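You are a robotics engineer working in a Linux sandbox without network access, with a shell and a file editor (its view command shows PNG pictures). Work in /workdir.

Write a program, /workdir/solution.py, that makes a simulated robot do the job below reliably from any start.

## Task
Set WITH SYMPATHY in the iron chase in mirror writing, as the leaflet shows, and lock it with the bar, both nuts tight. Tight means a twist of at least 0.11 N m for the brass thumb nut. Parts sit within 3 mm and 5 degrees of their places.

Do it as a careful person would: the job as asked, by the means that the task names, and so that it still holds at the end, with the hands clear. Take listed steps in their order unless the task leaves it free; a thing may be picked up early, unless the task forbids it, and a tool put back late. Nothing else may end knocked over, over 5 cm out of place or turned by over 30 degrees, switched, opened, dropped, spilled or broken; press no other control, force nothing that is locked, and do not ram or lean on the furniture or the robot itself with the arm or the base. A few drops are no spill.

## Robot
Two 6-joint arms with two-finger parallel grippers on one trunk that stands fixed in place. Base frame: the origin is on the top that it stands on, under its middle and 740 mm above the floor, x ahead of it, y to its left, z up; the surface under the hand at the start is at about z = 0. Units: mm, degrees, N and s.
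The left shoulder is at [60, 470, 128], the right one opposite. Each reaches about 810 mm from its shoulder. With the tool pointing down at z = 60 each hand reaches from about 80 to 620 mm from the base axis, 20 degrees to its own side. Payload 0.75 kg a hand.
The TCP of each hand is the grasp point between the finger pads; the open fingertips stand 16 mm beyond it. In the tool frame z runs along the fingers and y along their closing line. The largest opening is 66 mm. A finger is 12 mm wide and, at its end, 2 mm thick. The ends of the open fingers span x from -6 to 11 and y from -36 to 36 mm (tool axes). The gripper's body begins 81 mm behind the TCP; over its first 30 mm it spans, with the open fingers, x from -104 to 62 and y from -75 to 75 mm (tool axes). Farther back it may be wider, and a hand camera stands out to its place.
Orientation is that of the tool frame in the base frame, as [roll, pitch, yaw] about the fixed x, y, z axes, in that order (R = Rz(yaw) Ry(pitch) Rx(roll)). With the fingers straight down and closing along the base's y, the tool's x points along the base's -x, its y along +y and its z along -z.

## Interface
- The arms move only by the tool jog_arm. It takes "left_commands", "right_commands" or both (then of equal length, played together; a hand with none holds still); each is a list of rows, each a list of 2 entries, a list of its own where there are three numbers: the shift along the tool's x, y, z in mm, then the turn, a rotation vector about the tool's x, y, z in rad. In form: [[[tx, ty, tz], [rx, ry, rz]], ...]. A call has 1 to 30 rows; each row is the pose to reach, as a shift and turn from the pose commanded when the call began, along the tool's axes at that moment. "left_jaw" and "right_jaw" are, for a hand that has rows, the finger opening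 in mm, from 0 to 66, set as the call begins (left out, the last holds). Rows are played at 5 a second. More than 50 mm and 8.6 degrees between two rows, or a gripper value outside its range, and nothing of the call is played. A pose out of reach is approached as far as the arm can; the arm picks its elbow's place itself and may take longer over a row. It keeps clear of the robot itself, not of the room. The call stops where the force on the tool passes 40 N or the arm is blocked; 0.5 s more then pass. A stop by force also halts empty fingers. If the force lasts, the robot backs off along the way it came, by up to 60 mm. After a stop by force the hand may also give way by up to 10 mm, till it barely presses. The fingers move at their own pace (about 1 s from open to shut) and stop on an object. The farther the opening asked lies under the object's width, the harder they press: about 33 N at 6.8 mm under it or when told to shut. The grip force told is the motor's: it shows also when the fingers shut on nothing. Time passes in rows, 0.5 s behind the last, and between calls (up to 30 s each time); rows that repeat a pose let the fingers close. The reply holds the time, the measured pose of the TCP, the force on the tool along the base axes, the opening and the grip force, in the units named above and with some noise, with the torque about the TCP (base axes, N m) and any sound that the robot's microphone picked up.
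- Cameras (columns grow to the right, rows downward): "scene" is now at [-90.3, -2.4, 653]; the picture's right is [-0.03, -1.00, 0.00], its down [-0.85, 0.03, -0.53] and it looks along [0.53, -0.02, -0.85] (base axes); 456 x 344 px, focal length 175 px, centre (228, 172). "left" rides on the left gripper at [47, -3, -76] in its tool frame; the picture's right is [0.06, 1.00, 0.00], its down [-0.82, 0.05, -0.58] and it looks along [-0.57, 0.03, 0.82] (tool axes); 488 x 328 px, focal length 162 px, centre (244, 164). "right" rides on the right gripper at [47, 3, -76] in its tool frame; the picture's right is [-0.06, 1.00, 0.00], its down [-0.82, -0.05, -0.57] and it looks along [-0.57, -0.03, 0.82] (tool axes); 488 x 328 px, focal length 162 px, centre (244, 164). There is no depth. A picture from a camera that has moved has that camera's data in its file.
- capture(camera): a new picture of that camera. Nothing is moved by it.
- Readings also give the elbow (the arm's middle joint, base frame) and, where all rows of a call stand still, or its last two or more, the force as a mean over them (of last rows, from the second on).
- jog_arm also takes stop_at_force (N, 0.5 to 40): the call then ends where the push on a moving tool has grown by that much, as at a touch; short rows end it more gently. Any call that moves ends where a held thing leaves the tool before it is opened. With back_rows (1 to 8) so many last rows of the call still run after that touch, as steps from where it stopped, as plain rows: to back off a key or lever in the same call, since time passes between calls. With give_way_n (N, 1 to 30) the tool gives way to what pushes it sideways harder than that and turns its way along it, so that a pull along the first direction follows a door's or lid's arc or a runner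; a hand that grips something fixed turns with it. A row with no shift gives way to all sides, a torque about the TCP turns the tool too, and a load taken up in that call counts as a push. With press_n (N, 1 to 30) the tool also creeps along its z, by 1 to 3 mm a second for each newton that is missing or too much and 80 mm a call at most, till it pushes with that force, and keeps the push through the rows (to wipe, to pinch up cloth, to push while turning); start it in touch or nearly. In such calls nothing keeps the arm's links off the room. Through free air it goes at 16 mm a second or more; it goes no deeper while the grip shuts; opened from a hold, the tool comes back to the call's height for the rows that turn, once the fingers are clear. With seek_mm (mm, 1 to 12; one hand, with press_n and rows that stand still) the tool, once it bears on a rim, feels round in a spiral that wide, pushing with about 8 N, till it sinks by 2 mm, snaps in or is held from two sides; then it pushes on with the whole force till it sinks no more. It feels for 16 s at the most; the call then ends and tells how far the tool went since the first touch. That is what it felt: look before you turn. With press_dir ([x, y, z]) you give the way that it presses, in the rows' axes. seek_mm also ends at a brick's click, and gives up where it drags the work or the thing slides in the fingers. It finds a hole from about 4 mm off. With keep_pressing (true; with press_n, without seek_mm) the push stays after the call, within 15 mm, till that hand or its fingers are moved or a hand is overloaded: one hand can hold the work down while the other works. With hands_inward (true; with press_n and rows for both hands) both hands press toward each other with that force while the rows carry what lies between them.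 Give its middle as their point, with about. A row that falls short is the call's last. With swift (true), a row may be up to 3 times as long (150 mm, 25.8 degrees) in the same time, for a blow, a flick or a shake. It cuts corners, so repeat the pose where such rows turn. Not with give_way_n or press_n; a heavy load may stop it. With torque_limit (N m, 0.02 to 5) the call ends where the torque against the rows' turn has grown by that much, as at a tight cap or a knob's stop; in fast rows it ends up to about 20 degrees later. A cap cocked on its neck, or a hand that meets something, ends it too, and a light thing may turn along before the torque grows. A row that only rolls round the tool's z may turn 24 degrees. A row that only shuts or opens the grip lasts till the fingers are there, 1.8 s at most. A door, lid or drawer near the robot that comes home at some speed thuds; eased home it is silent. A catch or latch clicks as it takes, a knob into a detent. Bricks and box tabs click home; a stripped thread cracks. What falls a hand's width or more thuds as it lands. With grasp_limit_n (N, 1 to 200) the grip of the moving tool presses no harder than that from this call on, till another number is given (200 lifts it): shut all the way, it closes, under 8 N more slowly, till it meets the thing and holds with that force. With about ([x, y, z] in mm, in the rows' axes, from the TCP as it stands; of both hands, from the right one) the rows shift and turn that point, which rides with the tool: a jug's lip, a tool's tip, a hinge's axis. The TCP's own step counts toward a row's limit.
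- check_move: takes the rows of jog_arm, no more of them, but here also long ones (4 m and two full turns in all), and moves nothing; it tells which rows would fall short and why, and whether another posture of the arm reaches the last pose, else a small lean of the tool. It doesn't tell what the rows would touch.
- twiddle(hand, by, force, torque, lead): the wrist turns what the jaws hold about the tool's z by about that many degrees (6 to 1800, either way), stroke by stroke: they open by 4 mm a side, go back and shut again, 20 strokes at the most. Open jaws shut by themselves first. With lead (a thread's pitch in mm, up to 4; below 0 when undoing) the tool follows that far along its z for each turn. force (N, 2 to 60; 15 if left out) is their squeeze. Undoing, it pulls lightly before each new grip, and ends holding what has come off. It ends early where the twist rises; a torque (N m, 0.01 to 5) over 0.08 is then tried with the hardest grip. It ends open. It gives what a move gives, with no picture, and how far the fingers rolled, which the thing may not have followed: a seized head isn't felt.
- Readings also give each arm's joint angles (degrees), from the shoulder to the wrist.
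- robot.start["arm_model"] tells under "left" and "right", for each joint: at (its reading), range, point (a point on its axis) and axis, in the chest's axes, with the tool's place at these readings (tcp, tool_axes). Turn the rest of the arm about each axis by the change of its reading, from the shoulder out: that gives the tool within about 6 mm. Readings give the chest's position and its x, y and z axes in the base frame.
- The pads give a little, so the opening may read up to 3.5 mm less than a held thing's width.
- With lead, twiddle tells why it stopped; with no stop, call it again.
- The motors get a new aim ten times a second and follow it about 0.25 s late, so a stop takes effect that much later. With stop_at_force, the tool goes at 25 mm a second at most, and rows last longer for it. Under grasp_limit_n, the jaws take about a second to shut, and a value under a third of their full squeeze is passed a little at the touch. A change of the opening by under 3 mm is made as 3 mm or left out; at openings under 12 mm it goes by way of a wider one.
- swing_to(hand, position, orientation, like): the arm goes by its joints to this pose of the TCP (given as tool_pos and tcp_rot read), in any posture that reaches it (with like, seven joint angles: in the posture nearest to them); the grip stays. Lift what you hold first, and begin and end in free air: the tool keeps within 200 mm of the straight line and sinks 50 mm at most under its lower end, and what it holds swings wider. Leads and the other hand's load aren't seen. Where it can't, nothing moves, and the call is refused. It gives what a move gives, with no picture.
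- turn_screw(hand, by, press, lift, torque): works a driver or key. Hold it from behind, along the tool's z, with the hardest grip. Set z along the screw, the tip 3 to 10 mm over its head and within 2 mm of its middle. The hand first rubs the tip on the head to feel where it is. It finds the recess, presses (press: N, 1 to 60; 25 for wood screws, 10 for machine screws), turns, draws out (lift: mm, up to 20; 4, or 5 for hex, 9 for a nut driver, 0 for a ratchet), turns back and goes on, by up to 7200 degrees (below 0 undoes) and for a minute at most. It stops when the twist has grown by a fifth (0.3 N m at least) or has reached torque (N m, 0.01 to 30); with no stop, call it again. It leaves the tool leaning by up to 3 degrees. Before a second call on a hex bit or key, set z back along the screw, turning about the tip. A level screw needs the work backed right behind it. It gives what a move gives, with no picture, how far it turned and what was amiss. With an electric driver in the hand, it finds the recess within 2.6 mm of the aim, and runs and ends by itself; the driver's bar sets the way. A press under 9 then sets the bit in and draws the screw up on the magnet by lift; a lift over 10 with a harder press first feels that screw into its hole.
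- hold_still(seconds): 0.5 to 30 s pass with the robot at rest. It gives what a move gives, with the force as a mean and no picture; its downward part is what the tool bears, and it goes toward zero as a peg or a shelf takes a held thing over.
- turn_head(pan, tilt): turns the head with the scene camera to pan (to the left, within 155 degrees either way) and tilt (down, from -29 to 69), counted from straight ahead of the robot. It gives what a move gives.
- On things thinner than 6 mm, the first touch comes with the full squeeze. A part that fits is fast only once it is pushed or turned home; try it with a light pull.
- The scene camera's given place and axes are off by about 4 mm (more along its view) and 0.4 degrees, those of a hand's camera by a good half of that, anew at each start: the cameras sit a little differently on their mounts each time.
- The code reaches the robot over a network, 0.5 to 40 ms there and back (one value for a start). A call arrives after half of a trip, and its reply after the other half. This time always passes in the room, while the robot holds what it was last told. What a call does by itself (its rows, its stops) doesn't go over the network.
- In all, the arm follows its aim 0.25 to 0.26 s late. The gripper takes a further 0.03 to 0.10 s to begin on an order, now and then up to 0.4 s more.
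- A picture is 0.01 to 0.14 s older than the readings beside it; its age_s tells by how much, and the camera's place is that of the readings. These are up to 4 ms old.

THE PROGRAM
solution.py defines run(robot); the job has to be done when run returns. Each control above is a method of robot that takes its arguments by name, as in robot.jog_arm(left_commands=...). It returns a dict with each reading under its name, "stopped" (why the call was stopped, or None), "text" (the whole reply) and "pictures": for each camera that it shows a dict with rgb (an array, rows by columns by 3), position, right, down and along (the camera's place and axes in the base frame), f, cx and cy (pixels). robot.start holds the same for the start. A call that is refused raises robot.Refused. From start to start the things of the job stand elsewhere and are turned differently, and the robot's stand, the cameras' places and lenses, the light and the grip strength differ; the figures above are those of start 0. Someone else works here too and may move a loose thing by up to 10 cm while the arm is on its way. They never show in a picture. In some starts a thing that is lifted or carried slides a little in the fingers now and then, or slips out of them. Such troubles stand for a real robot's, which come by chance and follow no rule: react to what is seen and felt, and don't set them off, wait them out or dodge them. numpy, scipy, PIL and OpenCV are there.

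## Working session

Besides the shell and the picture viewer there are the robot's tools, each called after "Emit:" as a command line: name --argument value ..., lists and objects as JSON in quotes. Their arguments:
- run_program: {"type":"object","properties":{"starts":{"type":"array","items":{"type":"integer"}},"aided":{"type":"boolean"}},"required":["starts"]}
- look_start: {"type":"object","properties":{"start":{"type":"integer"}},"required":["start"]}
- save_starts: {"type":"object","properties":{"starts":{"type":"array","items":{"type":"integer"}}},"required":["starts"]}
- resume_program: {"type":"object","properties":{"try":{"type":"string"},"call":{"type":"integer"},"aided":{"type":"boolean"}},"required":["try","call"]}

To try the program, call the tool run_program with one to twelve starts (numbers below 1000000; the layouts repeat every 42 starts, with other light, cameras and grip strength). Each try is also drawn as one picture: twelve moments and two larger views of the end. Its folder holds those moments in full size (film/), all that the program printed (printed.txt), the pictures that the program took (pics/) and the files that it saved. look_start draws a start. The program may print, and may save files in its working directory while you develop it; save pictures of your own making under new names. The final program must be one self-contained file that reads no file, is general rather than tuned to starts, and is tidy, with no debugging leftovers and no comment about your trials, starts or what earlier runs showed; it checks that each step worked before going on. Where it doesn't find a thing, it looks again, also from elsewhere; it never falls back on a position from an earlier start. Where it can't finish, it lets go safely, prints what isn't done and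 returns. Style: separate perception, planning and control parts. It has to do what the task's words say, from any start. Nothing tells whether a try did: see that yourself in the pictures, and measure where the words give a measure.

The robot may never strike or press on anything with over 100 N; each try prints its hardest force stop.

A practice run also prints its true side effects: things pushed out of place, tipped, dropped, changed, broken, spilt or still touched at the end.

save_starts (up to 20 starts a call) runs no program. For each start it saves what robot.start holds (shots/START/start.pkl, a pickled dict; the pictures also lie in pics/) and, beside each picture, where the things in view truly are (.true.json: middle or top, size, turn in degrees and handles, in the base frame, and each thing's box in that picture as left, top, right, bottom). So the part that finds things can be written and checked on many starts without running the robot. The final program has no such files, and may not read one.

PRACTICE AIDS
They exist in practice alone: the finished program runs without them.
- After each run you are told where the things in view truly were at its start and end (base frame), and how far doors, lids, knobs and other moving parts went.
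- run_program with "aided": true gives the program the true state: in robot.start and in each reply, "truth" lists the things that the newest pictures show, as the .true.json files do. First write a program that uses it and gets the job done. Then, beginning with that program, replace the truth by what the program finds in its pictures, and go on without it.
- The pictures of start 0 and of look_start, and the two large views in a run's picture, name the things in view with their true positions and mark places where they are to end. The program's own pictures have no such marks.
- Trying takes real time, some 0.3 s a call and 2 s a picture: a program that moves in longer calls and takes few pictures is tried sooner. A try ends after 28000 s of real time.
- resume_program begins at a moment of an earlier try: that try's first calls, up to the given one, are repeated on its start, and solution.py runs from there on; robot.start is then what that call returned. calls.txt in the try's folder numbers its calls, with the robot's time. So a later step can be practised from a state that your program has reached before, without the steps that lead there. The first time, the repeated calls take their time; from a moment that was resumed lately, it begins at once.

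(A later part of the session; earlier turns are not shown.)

```bash
cd /workdir && cat src/80*
```

```text
class Scout:
    """Moves the hands about and keeps the bench's parts up to date from their pictures."""

    NEAR = np.array([[-225.0, -480.0], [205.0, 480.0]])
    WIDE = np.array([[-325.0, -560.0], [295.0, 560.0]])

    def __init__(self, robot):
        base = inverse(self._find_mat(robot))
        self.robot, self.bench = robot, Bench()
        self.arms = [Arm(robot, name, base) for name in ('left', 'right')]
        self.planner = Planner(self.bench, self.arms, base)

    @staticmethod
    def _find_mat(robot):
        mat = find_mat(robot.start['pictures']['scene'])
        for pan, tilt in itertools.product((0, 25, -25), (58, 45)):
            if mat is None:
                robot.turn_head(pan=pan, tilt=tilt)
                mat = find_mat(robot.capture(camera='scene')['pictures']['scene'])
        if mat is None:
            raise Trouble('the mat was not found')
        return mat

    def _go(self, arm, goal, **options):
        arm.resume_aim()
        if np.linalg.norm(goal[:3, 3] - arm.tool()[:3, 3]) > 150:
            arm.anchor = np.eye(4)
        load = load_points(arm.load.shape, arm.held) if arm.load else None
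        path = (self.planner.route(arm, arm.joints, goal, load, arm.load)
                or self.planner.route(arm, arm.joints, goal, load, arm.load, room=0.1))
        if path is None:
            raise Trouble(f'no free way for the {arm.name} arm')
        arm.parked = False
        arm.follow(path, 50 if arm.load else 70, rest=1, **options)

    def park(self, arm):
        if not arm.parked:
            self._go(arm, arm.calibration.tool(PARKED))
            arm.parked = True

    def travel(self, arm, goal, jaw=None):
        """Takes a hand to a pose through free air, with the other arm out of the way."""
        for other in self.arms:
            if other is not arm:
                self.park(other)
        self._go(arm, goal, **({} if jaw is None else {arm.name + '_jaw': jaw}))

    def back_off(self, arm):
        """Draws a hand out of the parts: an empty one along its fingers, a loaded one straight up."""
        arm.resume_aim()
        tool = arm.tool()
        if arm.load:
            rise = SAFE_HEIGHT - 12 - apply(tool @ arm.held, arm.load.shape.corners)[:, 2].min()
            if rise > 0:
                arm.reach(shift(z=min(rise, 15)) @ tool, 8, free=False)
                path = [joints for joints in arm.line(shift(z=rise) @ tool) if arm.chain.slack(joints) > 0]
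                arm.follow(path + [arm.solve(backed_off(tool))], 20, free=False)
        elif apply(tool, TIP)[2] < SAFE_HEIGHT:
            arm.reach(tool @ shift(z=-12), 7)
            arm.reach(backed_off(tool), rest=1)

    def observe(self, stations):
        """The views from these arms and tool poses."""
        views = []
        for arm in sorted(self.arms, key=lambda arm: arm.parked):
            goals = [tool for taker, tool in stations if taker is arm]
            while goals:
                goals.sort(key=lambda tool: -np.abs((arm.solve(tool) - arm.joints) * (3, 3, 3, 1, 1, 0.8)).max())
                try:
                    self.travel(arm, goals.pop(), 66)
                    views.append(arm.look())
                    say('  view', arm.name, arm.tool()[:3, 3], views[-1].located, len(arm.calibration.sightings), difference(arm.tool(), arm.calibration.tool(arm.joints)) * DD)  #dev
                except Trouble:
                    say('  view failed', sys.exc_info()[1])  #dev
                    self.back_off(arm)
        return views

    def calibrate(self):
        """Lets each arm learn its errors from the mat, starting at a corner, where no grid line can be mistaken."""
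        views = []
        for arm, side in zip(self.arms, (1, -1)):
            for x, y, yaw, tilt in ((-20, 310, 45, 0), (30, 400, -60, -12), (-60, 330, -20, 12), (60, 270, 80, 0)):
                choices = [pose(tool_down(side * (yaw + more) * DEG, tilt * DEG), (x, side * y, 135))
                           for more in (0, -30, 30, -60)]
                views += self.observe([(arm, tool) for tool in choices if self.planner.strain(arm, tool) < NEVER][:1])
        return views

    def survey(self, low, high, views=()):
        """Looks over the table between two corners, forgets the loose parts that are gone and adds new ones."""
        low, high = np.maximum(low, self.WIDE[0]), np.minimum(high, self.WIDE[1])
        points = lattice(*[np.linspace(a, b, int((b - a) / 35) + 2) for a, b in zip(low, high)], [20.0])
        count = 3 + int(np.prod(high - low) / 26000)
        stations = self.planner.viewpoints(points, UP, count, (120,), (-15, 0, 15, 30), 25 + count * 1.5, views)
        views = list(views) + self.observe(stations)
        if len(views) > count:
            views = [arm.calibration.locate(view.picture, view.opening, False)
                     for arm in self.arms for view in views if view.calibration is arm.calibration]
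        for view in views_of(views, self.bench.chase.corners, 2) if self.bench.of(CHASE) else ():
            if np.linalg.norm(view.frame[:3, 3] - self.bench.chase.centre) < 240:
                self.check_chase(view)
        for part in self.bench.loose:
            if (part.centre[:2] > low).all() and (part.centre[:2] < high).all():
                chosen = views_of(views, part.corners, 7)
                if not chosen or self.bench.fit(part, chosen).match < 0.5:
                    self.bench.parts.remove(part)
        self.bench.discover(views, low, high)
        for part in [part for part in self.bench.parts if not part.sure and not part.studies]:
            self.study(part)
        say('bench', *['\n    ' + desc(part) for part in self.bench.parts])  #dev

    def take_stock(self):
        """Finds the leaflet, calibrates the arms and finds the parts; it looks again while the chase is missing."""
        for arm in self.arms:
            arm.swing(PARKED)
            self.park(arm)
        self.bench.leaflet = find_leaflet(self.robot.capture(camera='scene')['pictures']['scene'], self.planner.base)
        self.planner.fixtures.append(self.bench.leaflet)
        say('leaflet', self.bench.leaflet[0][1, 3] - self.bench.leaflet[1][1], self.bench.leaflet[0][1, 3] + self.bench.leaflet[1][1])  #dev
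        views = self.calibrate()
        for _ in range(3):
            self.survey(*self.NEAR, views)
            if self.bench.of(CHASE):
                return
            views = []
        raise Trouble('the chase was not found')

    def study(self, part):
        """Looks at a part from several sides and reads it anew; drops it from the bench if nothing is there."""
        faces = np.vstack([np.eye(3), -np.eye(3)])
        normals = faces @ part.frame[:3, :3].T
        shown = normals[:, 2] > -0.5
        points = apply(part.frame, faces * part.shape.half)
        stations = self.planner.viewpoints(points[shown], normals[shown], 3, (80, 110), (-15, 0, 15, 30, 45), 25,
                                           part.views)
        views = part.views[-5:] + self.observe(stations)
        say('study', desc(part))  #dev
        self.bench.parts.remove(part)
        found = [self.bench.refit(part.guess(), views)]
        if part.shape.name in BLOCKS:
            found = [self.bench.best_block(views, found[0].frame, part.shape.half),
                     self.bench.find_block(views, part.centre)]
        else:
            yaw = np.arctan2(-part.frame[0, 1], part.frame[1, 1])
            found.append(self.bench.find_other(part.shape, views, part.centre, yaw))
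        best = max(filter(None, found), key=lambda other: other.gain, default=None)
        say('   ->', *[other and desc(other) for other in found])  #dev
        if best and best.match > 0.42 and self.bench.has_room(best):
            best.studies = part.studies + 1
            self.bench.parts.append(best)

    def search(self, shape, place):
        """Looks for a missing part in ever wider circles."""
        say('search', shape.name, place)  #dev
        count = len(self.bench.parts)
        for radius in (45, 135, 1000):
            radius += shape.half.max() - 15
            self.survey(place[:2] - radius, place[:2] + radius)
            if len(self.bench.parts) > count:
                return

    def lose(self, part, place):
        self.bench.parts.remove(part)
        self.search(part.shape, place)

    def confirm(self, part, view, read):
        """Checks in a close view that a part is still where it was, and that a block is the one it was taken for."""
        moved = self.bench.track(part, view)
        say('    pick', moved, desc(self.bench.last))  #dev
        if moved is None:
            self.lose(part, part.centre)
        if moved is None or moved > 4:
            raise Trouble(f'the {part.shape.name} was not where it had been seen')
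        if read and not self.bench.read_again(part):
            raise Trouble(f'the {part.shape.name} had been misread')
        if read and not part.sure and part.studies < 2:
            self.study(part)
            raise Trouble(f'the {part.shape.name} could not be read')

    def find_again(self, part, view, expected):
        """Measures a part that has just been put down or pushed; from more sides if one view leaves a doubt."""
        part.frame = expected
        self.bench.refit(part, [view])
        say('    rest', desc(part), difference(part.frame, expected) * DD)  #dev
        leaning = part.shape.name in BLOCKS and lean(part.frame) > 6 * DEG
        if part.match < 0.55 or not part.flat and (leaning or not within(part, self.bench.chase)):
            count = len(self.bench.parts)
            self.study(part)
            if len(self.bench.parts) < count:
                self.search(part.shape, expected[:3, 3])
        elif part.shape.name in BLOCKS and not part.sure:
            self.bench.read_again(part)

    def check_chase(self, view):
        """Measures the chase in a view; False if it isn't where it was."""
        chase, solids = self.bench.chase, self.bench.around(self.bench.chase)
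        fits = [fit_edges(chase.guess(), [view], solids, reaches, (give, give, 1e-3, 1e-5, 1e-5, give / 120))
                for give, reaches in ((0.15, (2, 1.5)), (2, (4, 2.5, 1.5)), (5, (12, 7, 4, 2.5, 1.5)))]
        best = fits[np.argmax([found.gain - doubt for found, doubt in zip(fits, (0, 5, 10))])]
        say('    chase', view.located, fits.index(best), *[f'{f.gain:.0f}' for f in fits], f'm{best.match:.2f}', best.centre[:2], f'{heading(best.frame) / DEG:.2f}')  #dev
        if best.match > 0.4:
            self.bench.move(chase, best.frame)
        return best.match > 0.4

    def view_chase(self, seen):
        """Adds views of the inside of the chase to those seen; it is searched for if they don't show it."""
        for _ in range(3):
            points = apply(self.bench.chase.frame, lattice((-45, -10, 15, 45), (-75, -25, 25, 75), [15]))
            views = self.observe(self.planner.viewpoints(points, UP, 3, (90, 120), (-15, 0, 15, 30), 30, seen))
            if sum(map(self.check_chase, views)) > len(views) / 2:
                return seen + views
            self.find_chase()
        raise Trouble('the chase was not found again')

    def find_chase(self):
        """Finds the chase after it has been moved, with what is set in it."""
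        old = self.bench.chase
        filling = [part for part in self.bench.parts if part.set]
        self.bench.parts = [part for part in self.bench.parts if part not in filling + [old]]
        self.survey(old.centre[:2] - 220, old.centre[:2] + 220)
        new = (self.bench.of(CHASE) or [old])[0]
        self.bench.parts = [part for part in self.bench.parts if not within(part, new)] + filling + [old]
        self.bench.move(old, new.frame)


class Setter:
    """Picks the parts and sets them in the chase."""

    def __init__(self, scout):
        self.scout, self.bench, self.planner = scout, scout.bench, scout.planner
        self.filled, self.started, self.in_doubt, self.rolls = [None] * len(SLOTS), {}, False, 0

    def offset(self, part, index):
        """A part's shift and turn from its place, in the chase's axes."""
        frame = inverse(self.bench.chase.frame) @ part.frame
        steps = [difference(frame @ turned, SLOTS[index].frame) for turned in symmetries(part.shape)]
        return min(steps, key=lambda step: abs(step[5])) * (1, 1, 1, 1, 1, part.shape is not NUT)

    def strays(self, part, index):
        """The least and the most that a part's corners are off their places, along the chase's axes."""
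        step, corners = self.offset(part, index), part.shape.corners @ SLOTS[index].frame[:3, :3].T
        shifts = step[:3] + corners @ turn(step[3:]).T - corners
        return shifts.min(0), shifts.max(0)

    def is_placed(self, part, index):
        """Whether a part lies so near its place that what follows will bring it home."""
        (low, high), (least, most) = self.strays(part, index), {
            NUT: ((-3, -3, -3), (3, 3, 9)), BAR: ((-2.5, -2.5, -4), (2.5, 2.5, 3)),
            STRIP: ((-40, -9, -5), (5, 9, 5))}.get(part.shape, ((-4, -3, -4), (3, 7, 2.5)))
        return (low > least).all() and (high < most).all()

    def is_packed(self, strip, index):
        return self.is_placed(strip, index) and self.strays(strip, index)[0][0] > -1.2

    def mark_set(self, part, index):
        say('HOME', index, part.shape.name, self.offset(part, index) * DD, 't', max(arm.reply['clock'] for arm in self.scout.arms), f'cpu {time.process_time():.0f}')  #dev
        self.filled[index], part.set = part, True
        self.in_doubt |= index + 1 < len(SLOTS) and SLOTS[index + 1].shape is BAR

    def enclose(self, arm, goal):
        """Brings open fingers round a part."""
        arm.reach(goal @ shift(z=-22))
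        arm.settle(goal @ shift(z=-22), 1.2, 3, 3)
        arm.creep(goal)
        rep(arm, '    at', goal)  #dev
        if (inverse(arm.tool()) @ goal)[2, 3] > 6 or arm.settle(goal, 0.9, 1, 5) > 2.5:
            raise Trouble('the fingers did not get round a part')

    def take(self, move):
        """Checks that the part is as expected, grips it and lifts it."""
        part, (_, arm, grasp, opening) = move.part, move.pick
        self.scout.travel(arm, backed_off(part.frame @ grasp.entry), opening)
        KIND[0] = 'pick'  #dev
        self.scout.confirm(part, arm.look(), move.rest is None and part.shape.name in BLOCKS)
        self.enclose(arm, part.frame @ grasp.entry)
        arm.set_jaw(0)
        rep(arm, '    shut', part.frame @ grasp.entry)  #dev
        if not -4.5 < arm.opening - grasp.width < 1.5 + 12 * abs(grasp.roll):
            arm.set_jaw(opening)
            raise Trouble(f'the grip on the {part.shape.name} failed')
        if part.shape is STRIP and (arm.opening < STRIP_NARROW) != (grasp.width < 13) and self.rolls < 8:
            self.rolls += 1
            part.frame = part.frame @ pose(ry(np.pi / 2))
            arm.set_jaw(opening)
            raise Trouble('the strip lies on another face than it seemed to')
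< truncated lines 287-446 >
...           if not 1.6 < depth < 3:
                break
        return depth > 2.6

    def thread_on(self, arm, target, holes):
        """Brings the load's holes over the studs and lowers it a little, again and again till they are in."""
        above = STUD_TOP - target[2, 3] + arm.load.shape.half[2]
        self.scout.travel(arm, self._tool(arm, target, 0, 0, above + 22))
        self._aim(arm)
        for attempt in range(14):
            aside = rz(2.4 * attempt)[:2, 0] * 0.6 * max(attempt - 1, 0) ** 0.5
            arm.reach(self._tool(arm, target, *aside, above + 4), 6)
            self._aim(arm)
            arm.settle(self._tool(arm, target, *aside, above + 3), 0.45, 1.5)
            rep(arm, '    over', self._tool(arm, target, *aside, above + 3))  #dev
            if self._peck(arm, target, aside, above, holes):
                return
        raise Trouble(f'the {arm.load.shape.name} would not go on')

    def set_bar(self, arm, target):
        """Threads the bar on the studs, dips one end in, touches the wall with it and lowers the other."""
        self.thread_on(arm, target, (-STUD_Y, STUD_Y))
        for side in (1, -1, 1, -1):
            for x, y, z in ((0, 2, 18), (0, 2, 12.5), (-0.5, -3.3, 12.5)):
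                self._bring(arm, target, x, side * y, z, side * DIP, limit=NEVER)
            if self._bring(arm, target, -0.5, side * -2.2, 6, limit=NEVER)[2] < 10:
                return self.let_go(arm)
        raise Trouble('the bar does not go down')

    def set_nut(self, arm, index, target):
        self.thread_on(arm, target, (0,))
        nut, arm.load = arm.load, None
        nut.set, self.started[index] = True, [nut, 0.0]
        self.turn_nut(arm, index)

    def resume_nut(self, nut, index):
        """Takes hold again of a nut that was left on its stud."""
        nut.set, self.started[index] = True, self.started.get(index, [nut, 0.0])
        choice = self.planner.easiest([self._hold_nut(index, yaw) for yaw in np.arange(0, 360, 30) * DEG])
        if choice is None:
            raise Trouble('the nut is out of reach')
        arm, tool = choice[0], inverse(nut.frame) @ choice[1]
        self.scout.travel(arm, backed_off(nut.frame @ tool), NUT_OPENING + 5)
        height = self._nut_height(arm, index)
        self.started[index][1] = max(self.started[index][1], (THREAD - height + 1.5) * 2 * np.pi)
        self.enclose(arm, nut.frame @ tool)
        self._grip_nut(arm)
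        self.turn_nut(arm, index)

    def _nut_height(self, arm, index):
        """How far a started nut is seen to be above the bar. One that isn't on its stud is looked for."""
        view, nut = arm.look(), self.started[index][0]
        self.scout.check_chase(view)
        seen = fit_edges(nut.guess(), [view], self.bench.around(nut), (5, 3, 2, 1.5), (0.3, 0.3, 4, 1e-4, 1e-4, 1e-4))
        say('    nut', seen.match, self.offset(seen, index) * DD)  #dev
        if seen.match < 0.45:
            del self.started[index]
            self.scout.lose(nut, nut.centre)
            raise Trouble('the nut is not on its stud')
        return self.offset(seen, index)[2]

    def _grip_nut(self, arm):
        arm.set_jaw(0)
        if arm.opening < 23:
            arm.set_jaw(NUT_OPENING)
            raise Trouble('the grip on the nut failed')

    def _hold_nut(self, index, yaw):
        """The tool's pose on a started nut, which has sunk by the thread's pitch of 1 mm for each turn."""
        nut, turned = self.started[index]
        nut.frame = self.bench.chase.frame @ shift(z=max(THREAD - turned / (2 * np.pi), 0)) @ SLOTS[index].frame
        return nut.frame @ pose(rz(yaw)) @ NUT_HOLD

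    def _swivel(self, arm, index, angle, **options):
        """Takes the hand clockwise round a nut's axis. Returns the last pose aimed at."""
        start = heading(inverse(self._hold_nut(index, 0) @ inverse(NUT_HOLD)) @ arm.tool() @ inverse(NUT_HOLD))
        yaws = np.linspace(start, start - angle, 2 + int(abs(angle) / (15 * DEG)))
        tools = [self._hold_nut(index, yaw) for yaw in yaws[1:]]
        arm.follow([arm.solve(tool) for tool in tools], 70, free=False, **options)
        return tools[-1]

    def _stroke(self, arm, index, end):
        """Turns a gripped nut till the wrist's roll is at an end, by small steps near the bar. True if it is tight."""
        twists = [0.0]
        while arm.joints[5] < end - 3 * DEG:
            start, free_run = arm.joints[5], THREAD * 2 * np.pi - self.started[index][1]
            angle = min(end - start, max(free_run, (4 if twists[-1] > 0.05 else 10) * DEG))
            self._swivel(arm, index, angle, **({'torque_limit': 0.15} if angle > 20 * DEG else {}))
            self.started[index][1] += arm.joints[5] - start
            twists.append(arm.twist())
            rep(arm, f'      turn {self.started[index][1] / DEG:.0f} tw {twists[-1]:.2f} {arm.reply[arm.name + "_torque"][2]}', arm.tool())  #dev
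            if twists[-1] > 0.24 or max(twists[:-3], default=0) > max(0.13, max(twists[-3:]) - 0.01):
                return True
        return False

    def turn_nut(self, arm, index):
        """Screws down the nut between the fingers, stroke by stroke."""
        low, high = arm.roll_range()
        say('    range', low / DEG, high / DEG, arm.joints / DEG)  #dev
        try:
            while not self._stroke(arm, index, high):
                if self.started[index][1] > 10 * 2 * np.pi:
                    raise Trouble('the nut does not get tight')
                arm.set_jaw(NUT_OPENING)
                goal = self._swivel(arm, index, low - arm.joints[5])
                rep(arm, '    back', goal)  #dev
                arm.settle(goal, 1.2, 1.5, 3)
                self._grip_nut(arm)
                rep(arm, '    shut', goal)  #dev
        finally:
            arm.set_jaw(NUT_OPENING)
        self.scout.back_off(arm)
        if self._nut_height(arm, index) < 4:
            self.mark_set(self.started[index][0], index)

    def strangers(self, index):
        """The loose parts that lie in or on the chase, save one that is in the place to be filled next."""
        return [part for part in self.bench.loose if within(part, self.bench.chase)
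                and not (part.shape is SLOTS[index].shape and self.is_placed(part, index))]

    def fill(self, index):
        """Does the next step toward having a slot filled. What doesn't belong in the chase is taken out first."""
        slot, strangers = SLOTS[index], self.strangers(index)
        if index in self.started:
            return self.resume_nut(self.started[index][0], index)
        loose = [part for part in self.bench.loose if part.shape is slot.shape]
        for part in loose:
            if self.is_placed(part, index):
                return {STRIP: self.push_strip, NUT: self.resume_nut}.get(slot.shape, self.mark_set)(part, index)
        others = [part for part in strangers if part not in loose or self.in_doubt]
        clearing = next(filter(None, map(self.planner.relay, others)), None)
        parts = [part for part in loose if part in strangers] or [part for part in loose if part.sure] or loose
        if clearing or set(others) - set(loose):
            self.carry(clearing, index, others[0])
        elif parts:
            goals = [self.bench.chase.frame @ slot.frame @ turned for turned in symmetries(slot.shape)]
            self.carry(self.planner.next_move(parts, goals), index, parts[0])
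        else:
            self.look_for(slot.shape, index)

    def carry(self, move, index, wanted=None):
        """Makes a move. Without one, the part that is wanted may not lie as it is thought to."""
        if move is None:
            if wanted:
                self.scout.study(wanted)
            raise Trouble('no way was found to grip a part')
        part, arm, entry = move.part, move.pick.arm, move.part.frame @ move.pick.grasp.entry
        say(f'move {index} {desc(part)} {arm.name} cost {move.cost:.1f} open {move.pick.opening} tilt {lean(entry @ pose(ry(np.pi))) / DEG:.0f} roll {move.pick.grasp.roll / DEG:.0f}', 'direct' if move.rest is None else move.target[:3, 3])  #dev
        target = inverse(self.bench.chase.frame) @ move.target
        try:
            self.take(move)
            if move.rest is not None:
                return self.lay_down(arm, move.target, move.rest)
            if part.shape is NUT:
                return self.set_nut(arm, index, target)
            if part.shape is BAR:
                self.set_bar(arm, target)
            elif part.shape is STRIP:
                self.set_strip(arm, index, target)
            else:
                self.set_block(arm, index, target)
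            place = self.bench.chase.frame @ target
            self.check_rest(arm, part, shift(*(part.centre - place[:3, 3])[:2]) @ place)
            self.in_doubt |= not self.is_placed(part, index)
        except Trouble:
            say('trouble', sys.exc_info()[1])  #dev
            self.planner.failures.append((arm, entry))
            if arm.load:
                self.in_doubt |= move.rest is None
                self.put_back(arm)
            raise

    def put_back(self, arm):
        """After trouble, lays what a hand still holds on the mat, or looks for what it has lost."""
        part = arm.load
        for _ in range(3):
            with contextlib.suppress(Trouble):
                arm.set_jaw(0)
                if arm.opening < 5:
                    break
                self.scout.back_off(arm)
                move = self.planner.unload(arm)
                if move:
                    self.lay_down(arm, move.target, move.rest)
            if not arm.load:
                return
        place = arm.tool()[:3, 3]
        self.empty_hand(arm)
        self.scout.lose(part, place)

    def empty_hand(self, arm):
        """Lowers what a hand may hold straight down, lets go of it and backs off."""
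        if arm.load and arm.opening > 5:
            bottom = apply(arm.tool() @ arm.held, arm.load.shape.corners)[:, 2].min()
            with contextlib.suppress(Trouble):
                arm.creep(shift(z=self.bench.level(arm.tool()[:3, 3]) - bottom) @ arm.tool())
        if arm.load:
            arm.load = None
            arm.set_jaw(arm.opening + 10)
        self.scout.back_off(arm)

    def look_for(self, shape, index):
        """Looks closer at the parts that may have been misread, turns them up, or else looks everywhere."""
        doubtful = [part for part in self.bench.loose if part.shape.colour == shape.colour == WOOD
                    and (not part.sure or len(self.bench.of(part.shape)) > NEEDED[part.shape])]
        doubtful.sort(key=lambda part: (part.studies, abs(part.shape.half[0] - shape.half[0])))
        face_down = [part for part in doubtful if not part.sure and part.studies < 6 and part.match > 0.55
                     and lean(part.frame) > 45 * DEG and np.abs(part.shape.half - shape.half).max() < 2.5]
        if doubtful and doubtful[0].studies < 2:
            self.scout.study(doubtful[0])
        elif face_down:
            face_down[0].studies += 1
            self.carry(self.planner.relay(face_down[0]), index)
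        else:
            self.scout.survey(*self.scout.WIDE)

    def is_home(self, index, views):
        """Whether the views show a set part in its place. A strip or the bar is held there by what follows it."""
        part = self.filled[index]
        if part.shape in (STRIP, BAR) and self.filled[index + 1]:
            return True
        seen, views = part.guess(), views_of(views, part.corners, 4)
        self.bench.parts[self.bench.parts.index(part)] = seen
        self.bench.refit(seen, views)
        legible = legibility(seen, views, self.bench.around(seen)) if part.shape.name in BLOCKS else 1
        self.bench.parts[self.bench.parts.index(seen)] = part
        say('    home', index, desc(seen), f'l{legible:.2f}', *self.strays(seen, index))  #dev
        lies_right = self.is_packed if part.shape is STRIP else self.is_placed
        home = seen.match > 0.42 and legible > 0.3 and lies_right(seen, index)
        part.frame = seen.frame if home else part.frame
        return home

    def faults(self):
        """Looks the chase over, twice if need be. Returns the filled slots whose parts aren't right."""
        views, faults = [], [index for index, part in enumerate(self.filled) if part]
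        for _ in range(2):
            views = self.scout.view_chase(views)
            faults = [index for index in faults if not self.is_home(index, views)]
            if not faults:
                break
        return faults

    def mend(self):
        """While no nut is on, takes a part that isn't right, and all that was set after it, for loose again."""
        self.in_doubt, faults = False, self.faults()
        say('mend', faults)  #dev
        if faults and not self.started:
            undone = list(filter(None, self.filled[faults[0]:]))
            self.filled[faults[0]:] = [None] * (len(SLOTS) - faults[0])
            for part in undone:
                part.set = False
            self.scout.study(undone[0])

    def work(self):
        """Fills the slots in their order; the chase is looked over before it is locked and when things go wrong."""
        steps = collections.Counter()
        for k in range(START[0]): self.filled[k] = False  #dev
        while None in self.filled:
            index = self.filled.index(None)
            self.scout.arms[0].robot.note('state', state=snap(self))  #dev
            if index >= STOP[0]: return  #dev
            steps[index] += 1
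            if steps[index] > 24:
                raise Trouble(f'the {SLOTS[index].shape.name} could not be set')
            try:
                if self.in_doubt and not self.strangers(index) or steps[index] % 8 == 0:
                    self.mend()
                else:
                    self.fill(index)
            except Trouble:
                say('TROUBLE', sys.exc_info()[1])  #dev
                self.empty_hands()

    def empty_hands(self):
        for arm in self.scout.arms:
            with contextlib.suppress(Trouble):
                self.empty_hand(arm)

    def stand_clear(self):
        """Lets go of everything and parks the arms."""
        self.empty_hands()
        for arm in self.scout.arms:
            with contextlib.suppress(Trouble):
                self.scout.park(arm)


def run(robot):
    robot = Logged(robot)  #dev
    try:
        setter = Setter(Scout(robot))
    except Trouble as trouble:
        print(f'Nothing is set: {trouble}.')
        return
    try:
        setter.scout.take_stock()
        setter.work()
        undone = setter.faults()
    except Exception as error:
        say(traceback.format_exc())  #dev
        print(f'Stopped: {error}.')
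        undone = [index for index, part in enumerate(setter.filled) if not part]
    setter.stand_clear()
    print('Not in place: ' + ', '.join(SLOTS[index].shape.name for index in undone) if undone else 'Set and locked.')
```

```bash
cd /workdir && cat dev/e_reads.py; cat dev/dump_reads.py; cat dev/build.sh; diff tmp/src_045/30_camera.py src/30_camera.py; diff tmp/src_045/40_parts.py src/40_parts.py
```

```text
# e_reads.py names... : re-runs dumped readings; prints those that change
import sys; sys.path.insert(0,'/workdir/dev')
from e_read import *
for name in sys.argv[1:]:
    for i,c in enumerate(cases(name)):
        r=c['bench'].best_block(c['V'],c['frame'],c['half']); o=c['result']
        same=r and r.shape is o.shape and any(np.linalg.norm(difference(r.frame@t,o.frame)[3:])<.5 for t in sol.symmetries(o.shape))
        print('same' if same and r.sure==o.sure else 'SURE' if same else 'DIFF',name,i,c['caller'][:5],f'v{len(c["V"])}',short(o),'->',short(r),flush=True)
# dump_reads.py dirs... : replays runs and dumps the doubtful block readings (inputs of best_block)
import sys,os,pickle,importlib.util; sys.path.insert(0,'/workdir/dev')
from replay import *
for d in sys.argv[1:]:
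    f='/workdir/tmp/reads/'+os.path.basename(d)+'.pkl'
    if os.path.exists(f): continue
    os.makedirs('/workdir/tmp/junk',exist_ok=True); os.chdir('/workdir/tmp/junk')
    sp=importlib.util.spec_from_file_location('old',d+'/solution.py'); m=importlib.util.module_from_spec(sp); sp.loader.exec_module(m)
    m.Logged=lambda r:r; m.say=lambda *a,**k:None; bb=m.Bench.best_block; C=[]; VV={}; R=Replay(d)
    def pd(p): return dict(name=p.shape.name,frame=p.frame.copy(),match=p.match,gain=p.gain,flat=p.flat,set=p.set,sure=p.sure)
    def hook(s,views,frame,half,but=None):
        r=bb(s,views,frame,half,but)
        if r is not None and r.match>0.45 and (not r.sure or m.lean(r.frame)>0.7):
            for v in views: VV.setdefault(id(v),(v,dict(rgb=v.rgb,frame=v.frame,lens=v.lens,labels=v.labels,tones=v.tones,balance=v.balance)))
            C.append(dict(views=[VV[id(v)][1] for v in views],frame=frame.copy(),half=np.array(half),parts=[pd(p) for p in s.parts if p is not but],old=but and pd(but),result=pd(r),caller=sys._getframe(1).f_code.co_name,call=R.i))
        return r
    m.Bench.best_block=hook
    try: m.run(R)
    except Exception as e: print('replay end',repr(e))
    pickle.dump(C,open(f,'wb')); print(d,len(C),R.i,len(R.L),flush=True)
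#!/bin/bash
# build.sh [extra python line] : dev build; build.sh final : tidy build
cd /workdir
cat src/*.py dev/devhead.py > dev/sol.py
if [ "$1" = final ]; then cat src/*.py | grep -v '#dev$' > solution.py
elif [ -f "$1" ]; then cat dev/sol.py "$1" > solution.py
else (cat dev/sol.py; echo "$1") > solution.py; fi
python3 -c "import ast;ast.parse(open('solution.py').read())"; python3 -m pyflakes solution.py 2>/dev/null | head
19,20c19,20
<         self.green = (green > 1.25 * red) & (green > 1.02 * blue) & (green > 25)
<         self.pale = (smooth.min(-1) > 0.72 * smooth.max(-1)) & (green > 85)
---
>         self.green = (green > 1.2 * red) & (green > 1.02 * blue) & (green > 25)
>         self.pale = (smooth.min(-1) > 0.72 * smooth.max(-1)) & (green > 85) & ~self.green
62c62,63
<         self.tones = np.float16(np.clip(np.where(labels == STEEL, shine / 0.5, yellow / 0.42), 0, 1))
---
>         self.tints = np.float16(yellow / 0.42)
>         self.tones = np.float16(np.clip(np.where(labels == STEEL, shine / 0.5, self.tints), 0, 1))
190c190,192
<     """How much of each square millimetre of a block's glyph face looks inked, and how well it is seen."""
---
>     """How much of each square millimetre of a block's glyph face looks inked, and how well it is seen.
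> 
>     Ink is less yellow than the wood of the same face; on an upright face, in the shade, by half as much."""
192c194
<     ink, weight = np.zeros((2, len(points)))
---
>     (ink, weight), level = np.zeros((2, len(points))), abs(frame[2, 2])
200c202,204
<             ink[seen] += sharpness * (1 - view.labels_at(points[seen], view.tones))
---
>             tints = view.labels_at(points[seen], view.tints)
>             wood = max(np.percentile(np.r_[tints, 0], 80) - 0.15 * level, level)
>             ink[seen] += sharpness * np.clip((2 - level) * (wood - tints), 0, 1)
```

```bash
cd /workdir && cat dev/e_read.py; cat dev/replay.py; cat dev/devhead.py | head -70; ls tmp/reads | wc -l; ls tmp/reads | head -50 | tr '\n' ' '
```

```text
# helpers to re-run dumped block readings with the current code
import sys,os,pickle; sys.path.insert(0,'/workdir/dev')
from state import *
def cases(name):
    C=pickle.load(open(f'/workdir/tmp/reads/{name}.pkl','rb')); made={}
    for c in C:
        V=[]
        for q in c['views']:
            if id(q) not in made:
                v=sol.View.__new__(sol.View); v.__dict__.update(q); made[id(q)]=v
                sm=(cv2.GaussianBlur(v.rgb.astype(np.float32),(0,0),0.8)+2)*np.float32(v.balance); v.tints=np.float16(np.log(sm[...,1]/sm[...,2])/.42)
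            V.append(made[id(q)])
        c['V']=V; b=c['bench']=sol.Bench(); b.parts=[mk(q) for q in c['parts']]; c['result']=mk(c['result']); c['name']=name
    return C
def mk(q):
    p=sol.Part(SH[q['name']],q['frame']); p.__dict__.update({a:b for a,b in q.items() if a not in('name','frame')}); return p
def short(p): return f"{p.shape.name[:3]}({p.centre[0]:.0f},{p.centre[1]:.0f},{p.centre[2]:.1f}) t{sol.lean(p.frame)/DEG:.0f} n{np.degrees(np.arctan2(p.frame[1,2],p.frame[0,2])):.0f} m{p.match:.2f} g{p.gain:.0f}{'F'*p.flat}{'?'*(not p.sure)}" if p else 'None'
def crop(v,p,mode='rgb',size=150):
    u,w=v.project(p); r=int(np.clip(v.lens[0]*27/max((p-v.frame[:3,3])@v.frame[:3,2],20),10,70))
    im={'rgb':lambda:np.uint8(255*(v.rgb/255.)**.6),'lab':lambda:PAL[v.labels],'tone':lambda:np.uint8(np.float32(v.tones)*255)[...,None].repeat(3,2)}[mode]()
    im=cv2.getRectSubPix(np.uint8(im),(2*r,2*r),(float(np.clip(u,0,487)),float(np.clip(w,0,327))))
    return cv2.resize(im,(size,size),interpolation=cv2.INTER_CUBIC if mode=='rgb' else cv2.INTER_NEAREST)[::-1,::-1]
if __name__=='__main__':
    C=cases('047_start3031')
    for i,c in enumerate(C):
        if c['caller']=='study':
            solids=c['bench'].solids(c['frame'][:3,3],50)
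            ch=[c['bench'].fit(p,c['V']) for p in sol.read_block(c['V'],c['frame'],c['half'],solids)]
            print(i,c['call'],short(c['result']),'|',*[short(p)+f" l{sol.legibility(p,c['V'],solids):.2f};" for p in ch])
    rows=[]
    for i in map(int,sys.argv[1:]):
        c=C[i]
        rows+=[np.hstack([crop(v,c['result'].centre,m) for v in c['V'][:4] for m in ('rgb','lab')])]
    if rows: cv2.imwrite('/workdir/tmp/o.png',np.vstack(rows)[...,::-1])
import sys,glob; sys.path.insert(0,'/workdir/dev')
from data import *
import sol
class End(Exception): pass
class Replay:
    class Refused(Exception): pass
    def __init__(s,d,stop=None):
        s.L=[e for e in load(d) if not e[0].startswith('note')]; s.start=s.L[0][2]; s.i=1; s.stop=stop
    def note(s,*a,**k): pass
    def __getattr__(s,name):
        def f(**k):
            if name=='check_move' and (s.i>=len(s.L) or not s.L[s.i][0].endswith('check_move')): return {'text':'ok'}
            while name!='check_move' and s.i<len(s.L) and s.L[s.i][0].endswith('check_move'): s.i+=1
            if s.i>=len(s.L) or (s.stop and s.i>=s.stop): raise End()
            n,_,r=s.L[s.i]; s.i+=1
            if n=='refused:'+name: raise s.Refused(r)
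            if n!=name: raise End(f'diverged at {s.i}: {n} vs {name}')
            return r
        return f
def rundir(n,st=None): return sorted(glob.glob(f'/workdir/runs/{int(n):03d}_start{"*" if st is None else st}'))[0]
def views(d):
    L=load(d); V=[]; i=0
    for n,k,r in L:
        if not n.startswith('note'): i+=1
        if isinstance(r,dict) and 'clock' in r: clock=r['clock']
        if n=='capture': last=r['pictures'].get(k['camera'])
        if n=='note:view':
            v=View(last['rgb'],k['frame'],k['lens']); v.__dict__.update({a:b for a,b in k.items() if a not in('frame','lens')}); v.call=i-1; v.clock=clock; V.append(v)
    cast={h:np.median([c for c in (v.colour_cast() for v in V if v.hand==h) if c is not None] or [np.ones(3)],0) for h in ('left','right')}
    for v in V: v.classify(cast[v.hand],v.mount,v.opening)
    return V
def pic(v,parts=(),s=2,labels=False,solids=[]):
    im=cv2.resize(PAL[v.labels] if labels else np.uint8(255*(v.rgb/255.)**.75),None,fx=s,fy=s,interpolation=cv2.INTER_CUBIC)
    for p in parts:
        for q in np.int32((v.project(apply(p.frame,visible_edges(v,p.shape.edges,p.frame,solids+(p.solids() if len(p.shape.boxes)>1 else []))[:,:3]))*s-.5)*8): cv2.circle(im,tuple(map(int,q)),8,(255,0,0),-1,cv2.LINE_AA,3)
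    return im[::-1,::-1]
if __name__=='__main__':
    # replay.py run start t0 t1 [out] : pictures between two clock times
    V=[v for v in views(rundir(sys.argv[1],sys.argv[2])) if float(sys.argv[3])<=v.clock<=float(sys.argv[4])]
    print([(v.clock,v.kind,v.call) for v in V]); s=float(sys.argv[5]) if len(sys.argv)>5 else 1
    montage([pic(v,s=s) for v in V[:6]],2 if s>1 or len(V)<5 else 3,'/workdir/tmp/o.png')


import sys, time, pickle, os, traceback
sys.path.insert(0, '/workdir/dev')
from base import Logged
np.set_printoptions(precision=2, suppress=True, linewidth=200)
cv2.setNumThreads(1)
_log = open('dev.txt' if '/runs/' in os.getcwd() else os.environ.get('DEVLOG', '/dev/null'), 'w', buffering=1)
KIND, STOP, START, DD = ["survey"], [99], [0], np.array([1, 1, 1, 57.3, 57.3, 57.3])
def say(*a): print(*a, file=_log)
def desc(p): return f"{p.shape.name}({p.centre[0]:.1f},{p.centre[1]:.1f},{p.centre[2]:.1f}) y{heading(p.frame)/DEG:.0f} t{lean(p.frame)/DEG:.0f} m{p.match:.2f} g{p.gain:.0f} v{len(p.views)}{'F' * p.flat}{'?' * (not p.sure)}"
def rep(a, label, T):
    r = a.reply; t = a.tool()
    say(label, 't', r['clock'], (difference(t, T) * DD).round(1), 'F', r[a.name + '_wrist_force'], 'o', r[a.name + '_opening'], r[a.name + '_grasp_force'])
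def snap(st):
    sc=st.scout
    return dict(clock=max(a.reply["clock"] for a in sc.arms), base=sc.planner.base, leaflet=getattr(sc.bench,"leaflet",None),
      parts=[dict(name=p.shape.name,frame=p.frame.copy(),match=p.match,flat=p.flat,set=p.set,sure=p.sure,studies=p.studies) for p in sc.bench.parts],
      filled=[sc.bench.parts.index(p) if p in sc.bench.parts else None for p in st.filled],
      arms=[dict(values=a.calibration.values.copy(),joints=a.joints.copy(),aim=a.aim.copy(),anchor=a.anchor.copy(),parked=a.parked) for a in sc.arms],
      failures=[(a.name,f) for a,f in sc.planner.failures])
48
044_start1008.pkl 044_start2020.pkl 044_start2021.pkl 044_start2022.pkl 044_start2023.pkl 044_start2024.pkl 044_start2026.pkl 044_start2027.pkl 044_start2028.pkl 044_start2031.pkl 044_start2035.pkl 044_start2061.pkl 045_start3000.pkl 045_start3001.pkl 045_start3002.pkl 045_start3003.pkl 045_start3004.pkl 045_start3005.pkl 045_start3006.pkl 045_start3007.pkl 045_start3008.pkl 045_start3009.pkl 045_start3010.pkl 045_start3011.pkl 046_start3012.pkl 046_start3013.pkl 046_start3014.pkl 046_start3015.pkl 046_start3016.pkl 046_start3017.pkl 046_start3018.pkl 046_start3019.pkl 046_start3020.pkl 046_start3021.pkl 046_start3022.pkl 046_start3023.pkl 047_start3024.pkl 047_start3025.pkl 047_start3026.pkl 047_start3027.pkl 047_start3028.pkl 047_start3029.pkl 047_start3030.pkl 047_start3031.pkl 047_start3032.pkl 047_start3033.pkl 047_start3034.pkl 047_start3035.pkl 
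```

```bash
cd /workdir && grep -v '^same' tmp/reads_A.log | sort -k2,2 -k3,3n | cut -c1-170 | head -100
```

```text
DIFF 044_start2020 0 find_ v7 A(-177,183,9.8) t179 n-34 m0.79 g118? -> H(-177,183,11.0) t90 n148 m0.68 g98F?
DIFF 044_start2020 5 find_ v4 Y(-69,197,21.3) t180 n10 m0.74 g80? -> H(-70,198,21.9) t90 n147 m0.71 g88F?
SURE 044_start2022 9 study v4 H(-70,199,21.9) t90 n180 m0.78 g113F? -> H(-70,199,21.9) t90 n180 m0.78 g113F
SURE 044_start2022 10 find_ v4 H(-70,199,21.9) t90 n180 m0.79 g114F? -> H(-70,199,21.9) t90 n180 m0.79 g114F
DIFF 044_start2023 19 study v4 H(-44,274,21.2) t179 n1 m0.81 g112? -> H(-45,274,21.9) t90 n-179 m0.75 g121F?
DIFF 044_start2023 20 find_ v4 H(-44,274,21.2) t179 n1 m0.81 g113? -> H(-45,274,21.9) t90 n-179 m0.75 g122F?
DIFF 044_start2023 25 find_ v4 Y(-67,176,21.3) t180 n-84 m0.73 g89? -> H(-68,176,21.9) t90 n-150 m0.78 g123F?
SURE 044_start2024 11 study v4 P(45,-275,20.8) t90 n120 m0.81 g127F? -> P(45,-275,20.8) t90 n120 m0.81 g127F
SURE 044_start2024 12 find_ v4 P(45,-275,20.8) t90 n120 m0.82 g128F? -> P(45,-275,20.8) t90 n120 m0.82 g128F
DIFF 044_start2028 13 study v4 H(43,-250,21.2) t180 n-103 m0.79 g89? -> H(43,-251,21.9) t90 n-90 m0.73 g103F?
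SURE 045_start3001 3 find_ v7 Y(-110,-413,18.2) t24 n-88 m0.67 g132? -> Y(-110,-413,18.2) t24 n-88 m0.67 g132
DIFF 045_start3003 0 find_ v7 T(-169,113,14.9) t90 n179 m0.84 g124F? -> H(-168,112,14.9) t90 n-90 m0.54 g50F?
SURE 045_start3005 3 study v8 H(-170,-185,10.9) t90 n-125 m0.70 g172F? -> H(-170,-185,10.9) t90 n-125 m0.70 g172F
SURE 045_start3005 4 find_ v8 H(-170,-185,10.9) t90 n-125 m0.70 g172F? -> H(-170,-185,10.9) t90 n-125 m0.70 g172F
DIFF 045_start3006 0 find_ v7 Y(24,-418,15.3) t11 n-104 m0.50 g43? -> A(26,-418,13.4) t92 n-16 m0.48 g26?
SURE 046_start3015 0 find_ v7 A(-165,342,11.4) t90 n-135 m0.78 g187F? -> A(-165,342,11.4) t90 n-135 m0.78 g187F
DIFF 046_start3016 5 find_ v4 H(-47,200,21.0) t179 n36 m0.77 g99? -> H(-48,199,21.9) t90 n-151 m0.83 g133F?
DIFF 046_start3018 2 find_ v7 T(-158,212,8.0) t88 n-150 m0.84 g111? -> T(-158,212,8.0) t88 n-150 m0.84 g111?
SURE 046_start3018 10 study v8 H(-169,23,11.0) t90 n149 m0.71 g186F? -> H(-169,23,11.0) t90 n149 m0.71 g186F
SURE 046_start3018 11 find_ v8 H(-169,23,11.0) t90 n149 m0.71 g186F? -> H(-169,23,11.0) t90 n149 m0.71 g186F
DIFF 046_start3018 17 find_ v4 Y(-44,199,21.1) t180 n45 m0.81 g104? -> H(-45,198,21.9) t90 n-148 m0.80 g125F?
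SURE 046_start3023 12 study v8 P(-170,-130,9.8) t90 n-160 m0.69 g160F? -> P(-170,-130,9.8) t90 n-160 m0.69 g160F
SURE 046_start3023 13 find_ v8 P(-170,-130,9.8) t90 n-160 m0.69 g159F? -> P(-170,-130,9.8) t90 n-160 m0.69 g159F
DIFF 046_start3023 16 study v6 A(22,-274,17.4) t180 n6 m0.70 g85? -> S(23,-274,20.0) t90 n30 m0.73 g145F?
SURE 046_start3023 18 study v8 P(-170,-130,9.8) t90 n-160 m0.69 g182F? -> P(-170,-130,9.8) t90 n-160 m0.69 g182F
SURE 046_start3023 19 find_ v8 P(-170,-130,9.8) t90 n-160 m0.69 g183F? -> P(-170,-130,9.8) t90 n-160 m0.69 g183F
DIFF 046_start3023 20 study v8 Y(21,-275,17.3) t180 n113 m0.85 g154? -> S(22,-274,20.0) t90 n30 m0.72 g186F?
DIFF 046_start3023 21 find_ v8 Y(21,-275,17.3) t180 n136 m0.83 g147? -> S(22,-274,20.0) t90 n30 m0.71 g184F?
DIFF 047_start3025 8 find_ v4 Y(-44,-200,21.2) t180 n-148 m0.78 g97? -> H(-45,-199,21.9) t90 n151 m0.83 g133F?
DIFF 047_start3028 1 study v8 A(-177,183,11.4) t90 n148 m0.56 g70F? -> H(-175,182,10.9) t90 n-32 m0.54 g90F?
DIFF 047_start3028 2 find_ v8 H(-177,183,10.9) t90 n148 m0.72 g135F? -> H(-175,182,10.9) t90 n-32 m0.54 g91F?
DIFF 047_start3028 5 find_ v4 Y(-67,199,21.2) t180 n28 m0.75 g81? -> H(-68,200,21.9) t90 n150 m0.74 g96F?
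DIFF 047_start3030 9 study v8 H(-170,124,9.9) t179 n12 m0.76 g181? -> A(-171,123,10.6) t88 n-174 m0.76 g190?
DIFF 047_start3030 10 find_ v8 H(-170,124,9.9) t179 n4 m0.76 g182? -> A(-171,123,10.6) t88 n-174 m0.75 g189?
DIFF 047_start3030 13 study v4 A(-45,201,21.1) t180 n35 m0.78 g107? -> H(-45,201,21.9) t90 n-150 m0.77 g121F?
DIFF 047_start3030 14 find_ v4 Y(-44,202,21.2) t180 n-49 m0.75 g93? -> H(-45,201,21.9) t90 n-150 m0.77 g122F?
DIFF 047_start3030 15 study v7 A(-45,201,21.0) t179 n37 m0.76 g181? -> H(-45,201,21.9) t90 n-150 m0.77 g223F?
DIFF 047_start3030 16 find_ v7 P(-44,202,21.0) t180 n32 m0.68 g136? -> H(-45,201,21.9) t90 n-150 m0.77 g222F?
DIFF 047_start3030 18 find_ v8 Y(-171,-372,9.6) t180 n-75 m0.84 g201? -> P(-172,-373,11.0) t91 n-147 m0.80 g196?
DIFF 047_start3030 28 study v7 H(-69,175,21.1) t179 n26 m0.72 g162? -> H(-70,175,22.0) t90 n-150 m0.78 g242F?
DIFF 047_start3031 0 find_ v7 H(-170,76,14.9) t90 n176 m0.72 g103F? -> H(-169,78,14.9) t90 n86 m0.56 g61F?
SURE 047_start3031 8 study v8 H(-168,-128,11.0) t90 n147 m0.72 g137F? -> H(-168,-128,11.0) t90 n147 m0.72 g137F
SURE 047_start3031 9 find_ v8 H(-168,-128,11.0) t90 n147 m0.72 g138F? -> H(-168,-128,11.0) t90 n147 m0.72 g138F
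DIFF 047_start3031 18 study v4 H(-47,228,21.1) t179 n93 m0.70 g85? -> H(-47,227,21.9) t90 n-121 m0.70 g113F?
DIFF 047_start3031 19 find_ v4 P(-46,229,21.2) t177 n81 m0.63 g63? -> H(-47,227,21.9) t90 n-121 m0.71 g114F?
DIFF 047_start3031 23 study v4 A(-46,252,21.1) t180 n95 m0.73 g92? -> H(-46,251,21.9) t90 n-155 m0.70 g110F?
DIFF 047_start3031 24 find_ v4 P(-45,252,21.1) t178 n44 m0.64 g64? -> H(-46,251,21.9) t90 n-155 m0.69 g110F?
DIFF 047_start3031 25 study v7 A(-46,252,21.1) t179 n61 m0.70 g150? -> H(-46,251,21.9) t90 n-155 m0.70 g191F?
DIFF 047_start3031 26 find_ v7 P(-45,252,21.0) t179 n4 m0.59 g94? -> H(-46,251,21.9) t90 n-155 m0.70 g194F?
DIFF 047_start3031 27 find_ v7 P(-45,252,21.1) t179 n18 m0.59 g93? -> H(-46,251,21.9) t90 n-155 m0.70 g194F?
DIFF 047_start3031 28 find_ v7 P(-45,252,21.1) t179 n12 m0.59 g93? -> H(-46,251,21.9) t90 n-155 m0.70 g194F?
DIFF 047_start3031 34 study v4 H(-24,352,21.0) t179 n38 m0.75 g96? -> H(-25,351,21.9) t90 n-150 m0.77 g118F?
DIFF 047_start3031 35 find_ v4 Y(-24,352,21.2) t180 n17 m0.78 g102? -> H(-25,351,21.9) t90 n-150 m0.77 g119F?
DIFF 047_start3031 36 study v7 Y(-24,352,21.2) t180 n53 m0.77 g180? -> H(-25,351,21.9) t90 n-150 m0.74 g218F?
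DIFF 047_start3031 37 find_ v7 Y(-24,352,21.2) t180 n53 m0.78 g181? -> H(-25,351,21.9) t90 n-150 m0.74 g220F?
DIFF 047_start3033 0 find_ v7 T(-168,135,14.9) t90 n156 m0.86 g117F? -> P(-167,132,14.9) t90 n-115 m0.57 g53F?
DIFF 047_start3033 1 find_ v7 P(156,-242,11.5) t180 n-162 m0.48 g21F? -> P(157,-244,9.8) t90 n-67 m0.40 g2F?
SURE 047_start3033 3 study v8 T(-168,135,14.9) t90 n155 m0.72 g140F? -> T(-168,135,14.9) t90 n155 m0.72 g140F
SURE 047_start3033 4 find_ v8 T(-168,135,14.9) t90 n155 m0.72 g141F? -> T(-168,135,14.9) t90 n155 m0.72 g141F
```

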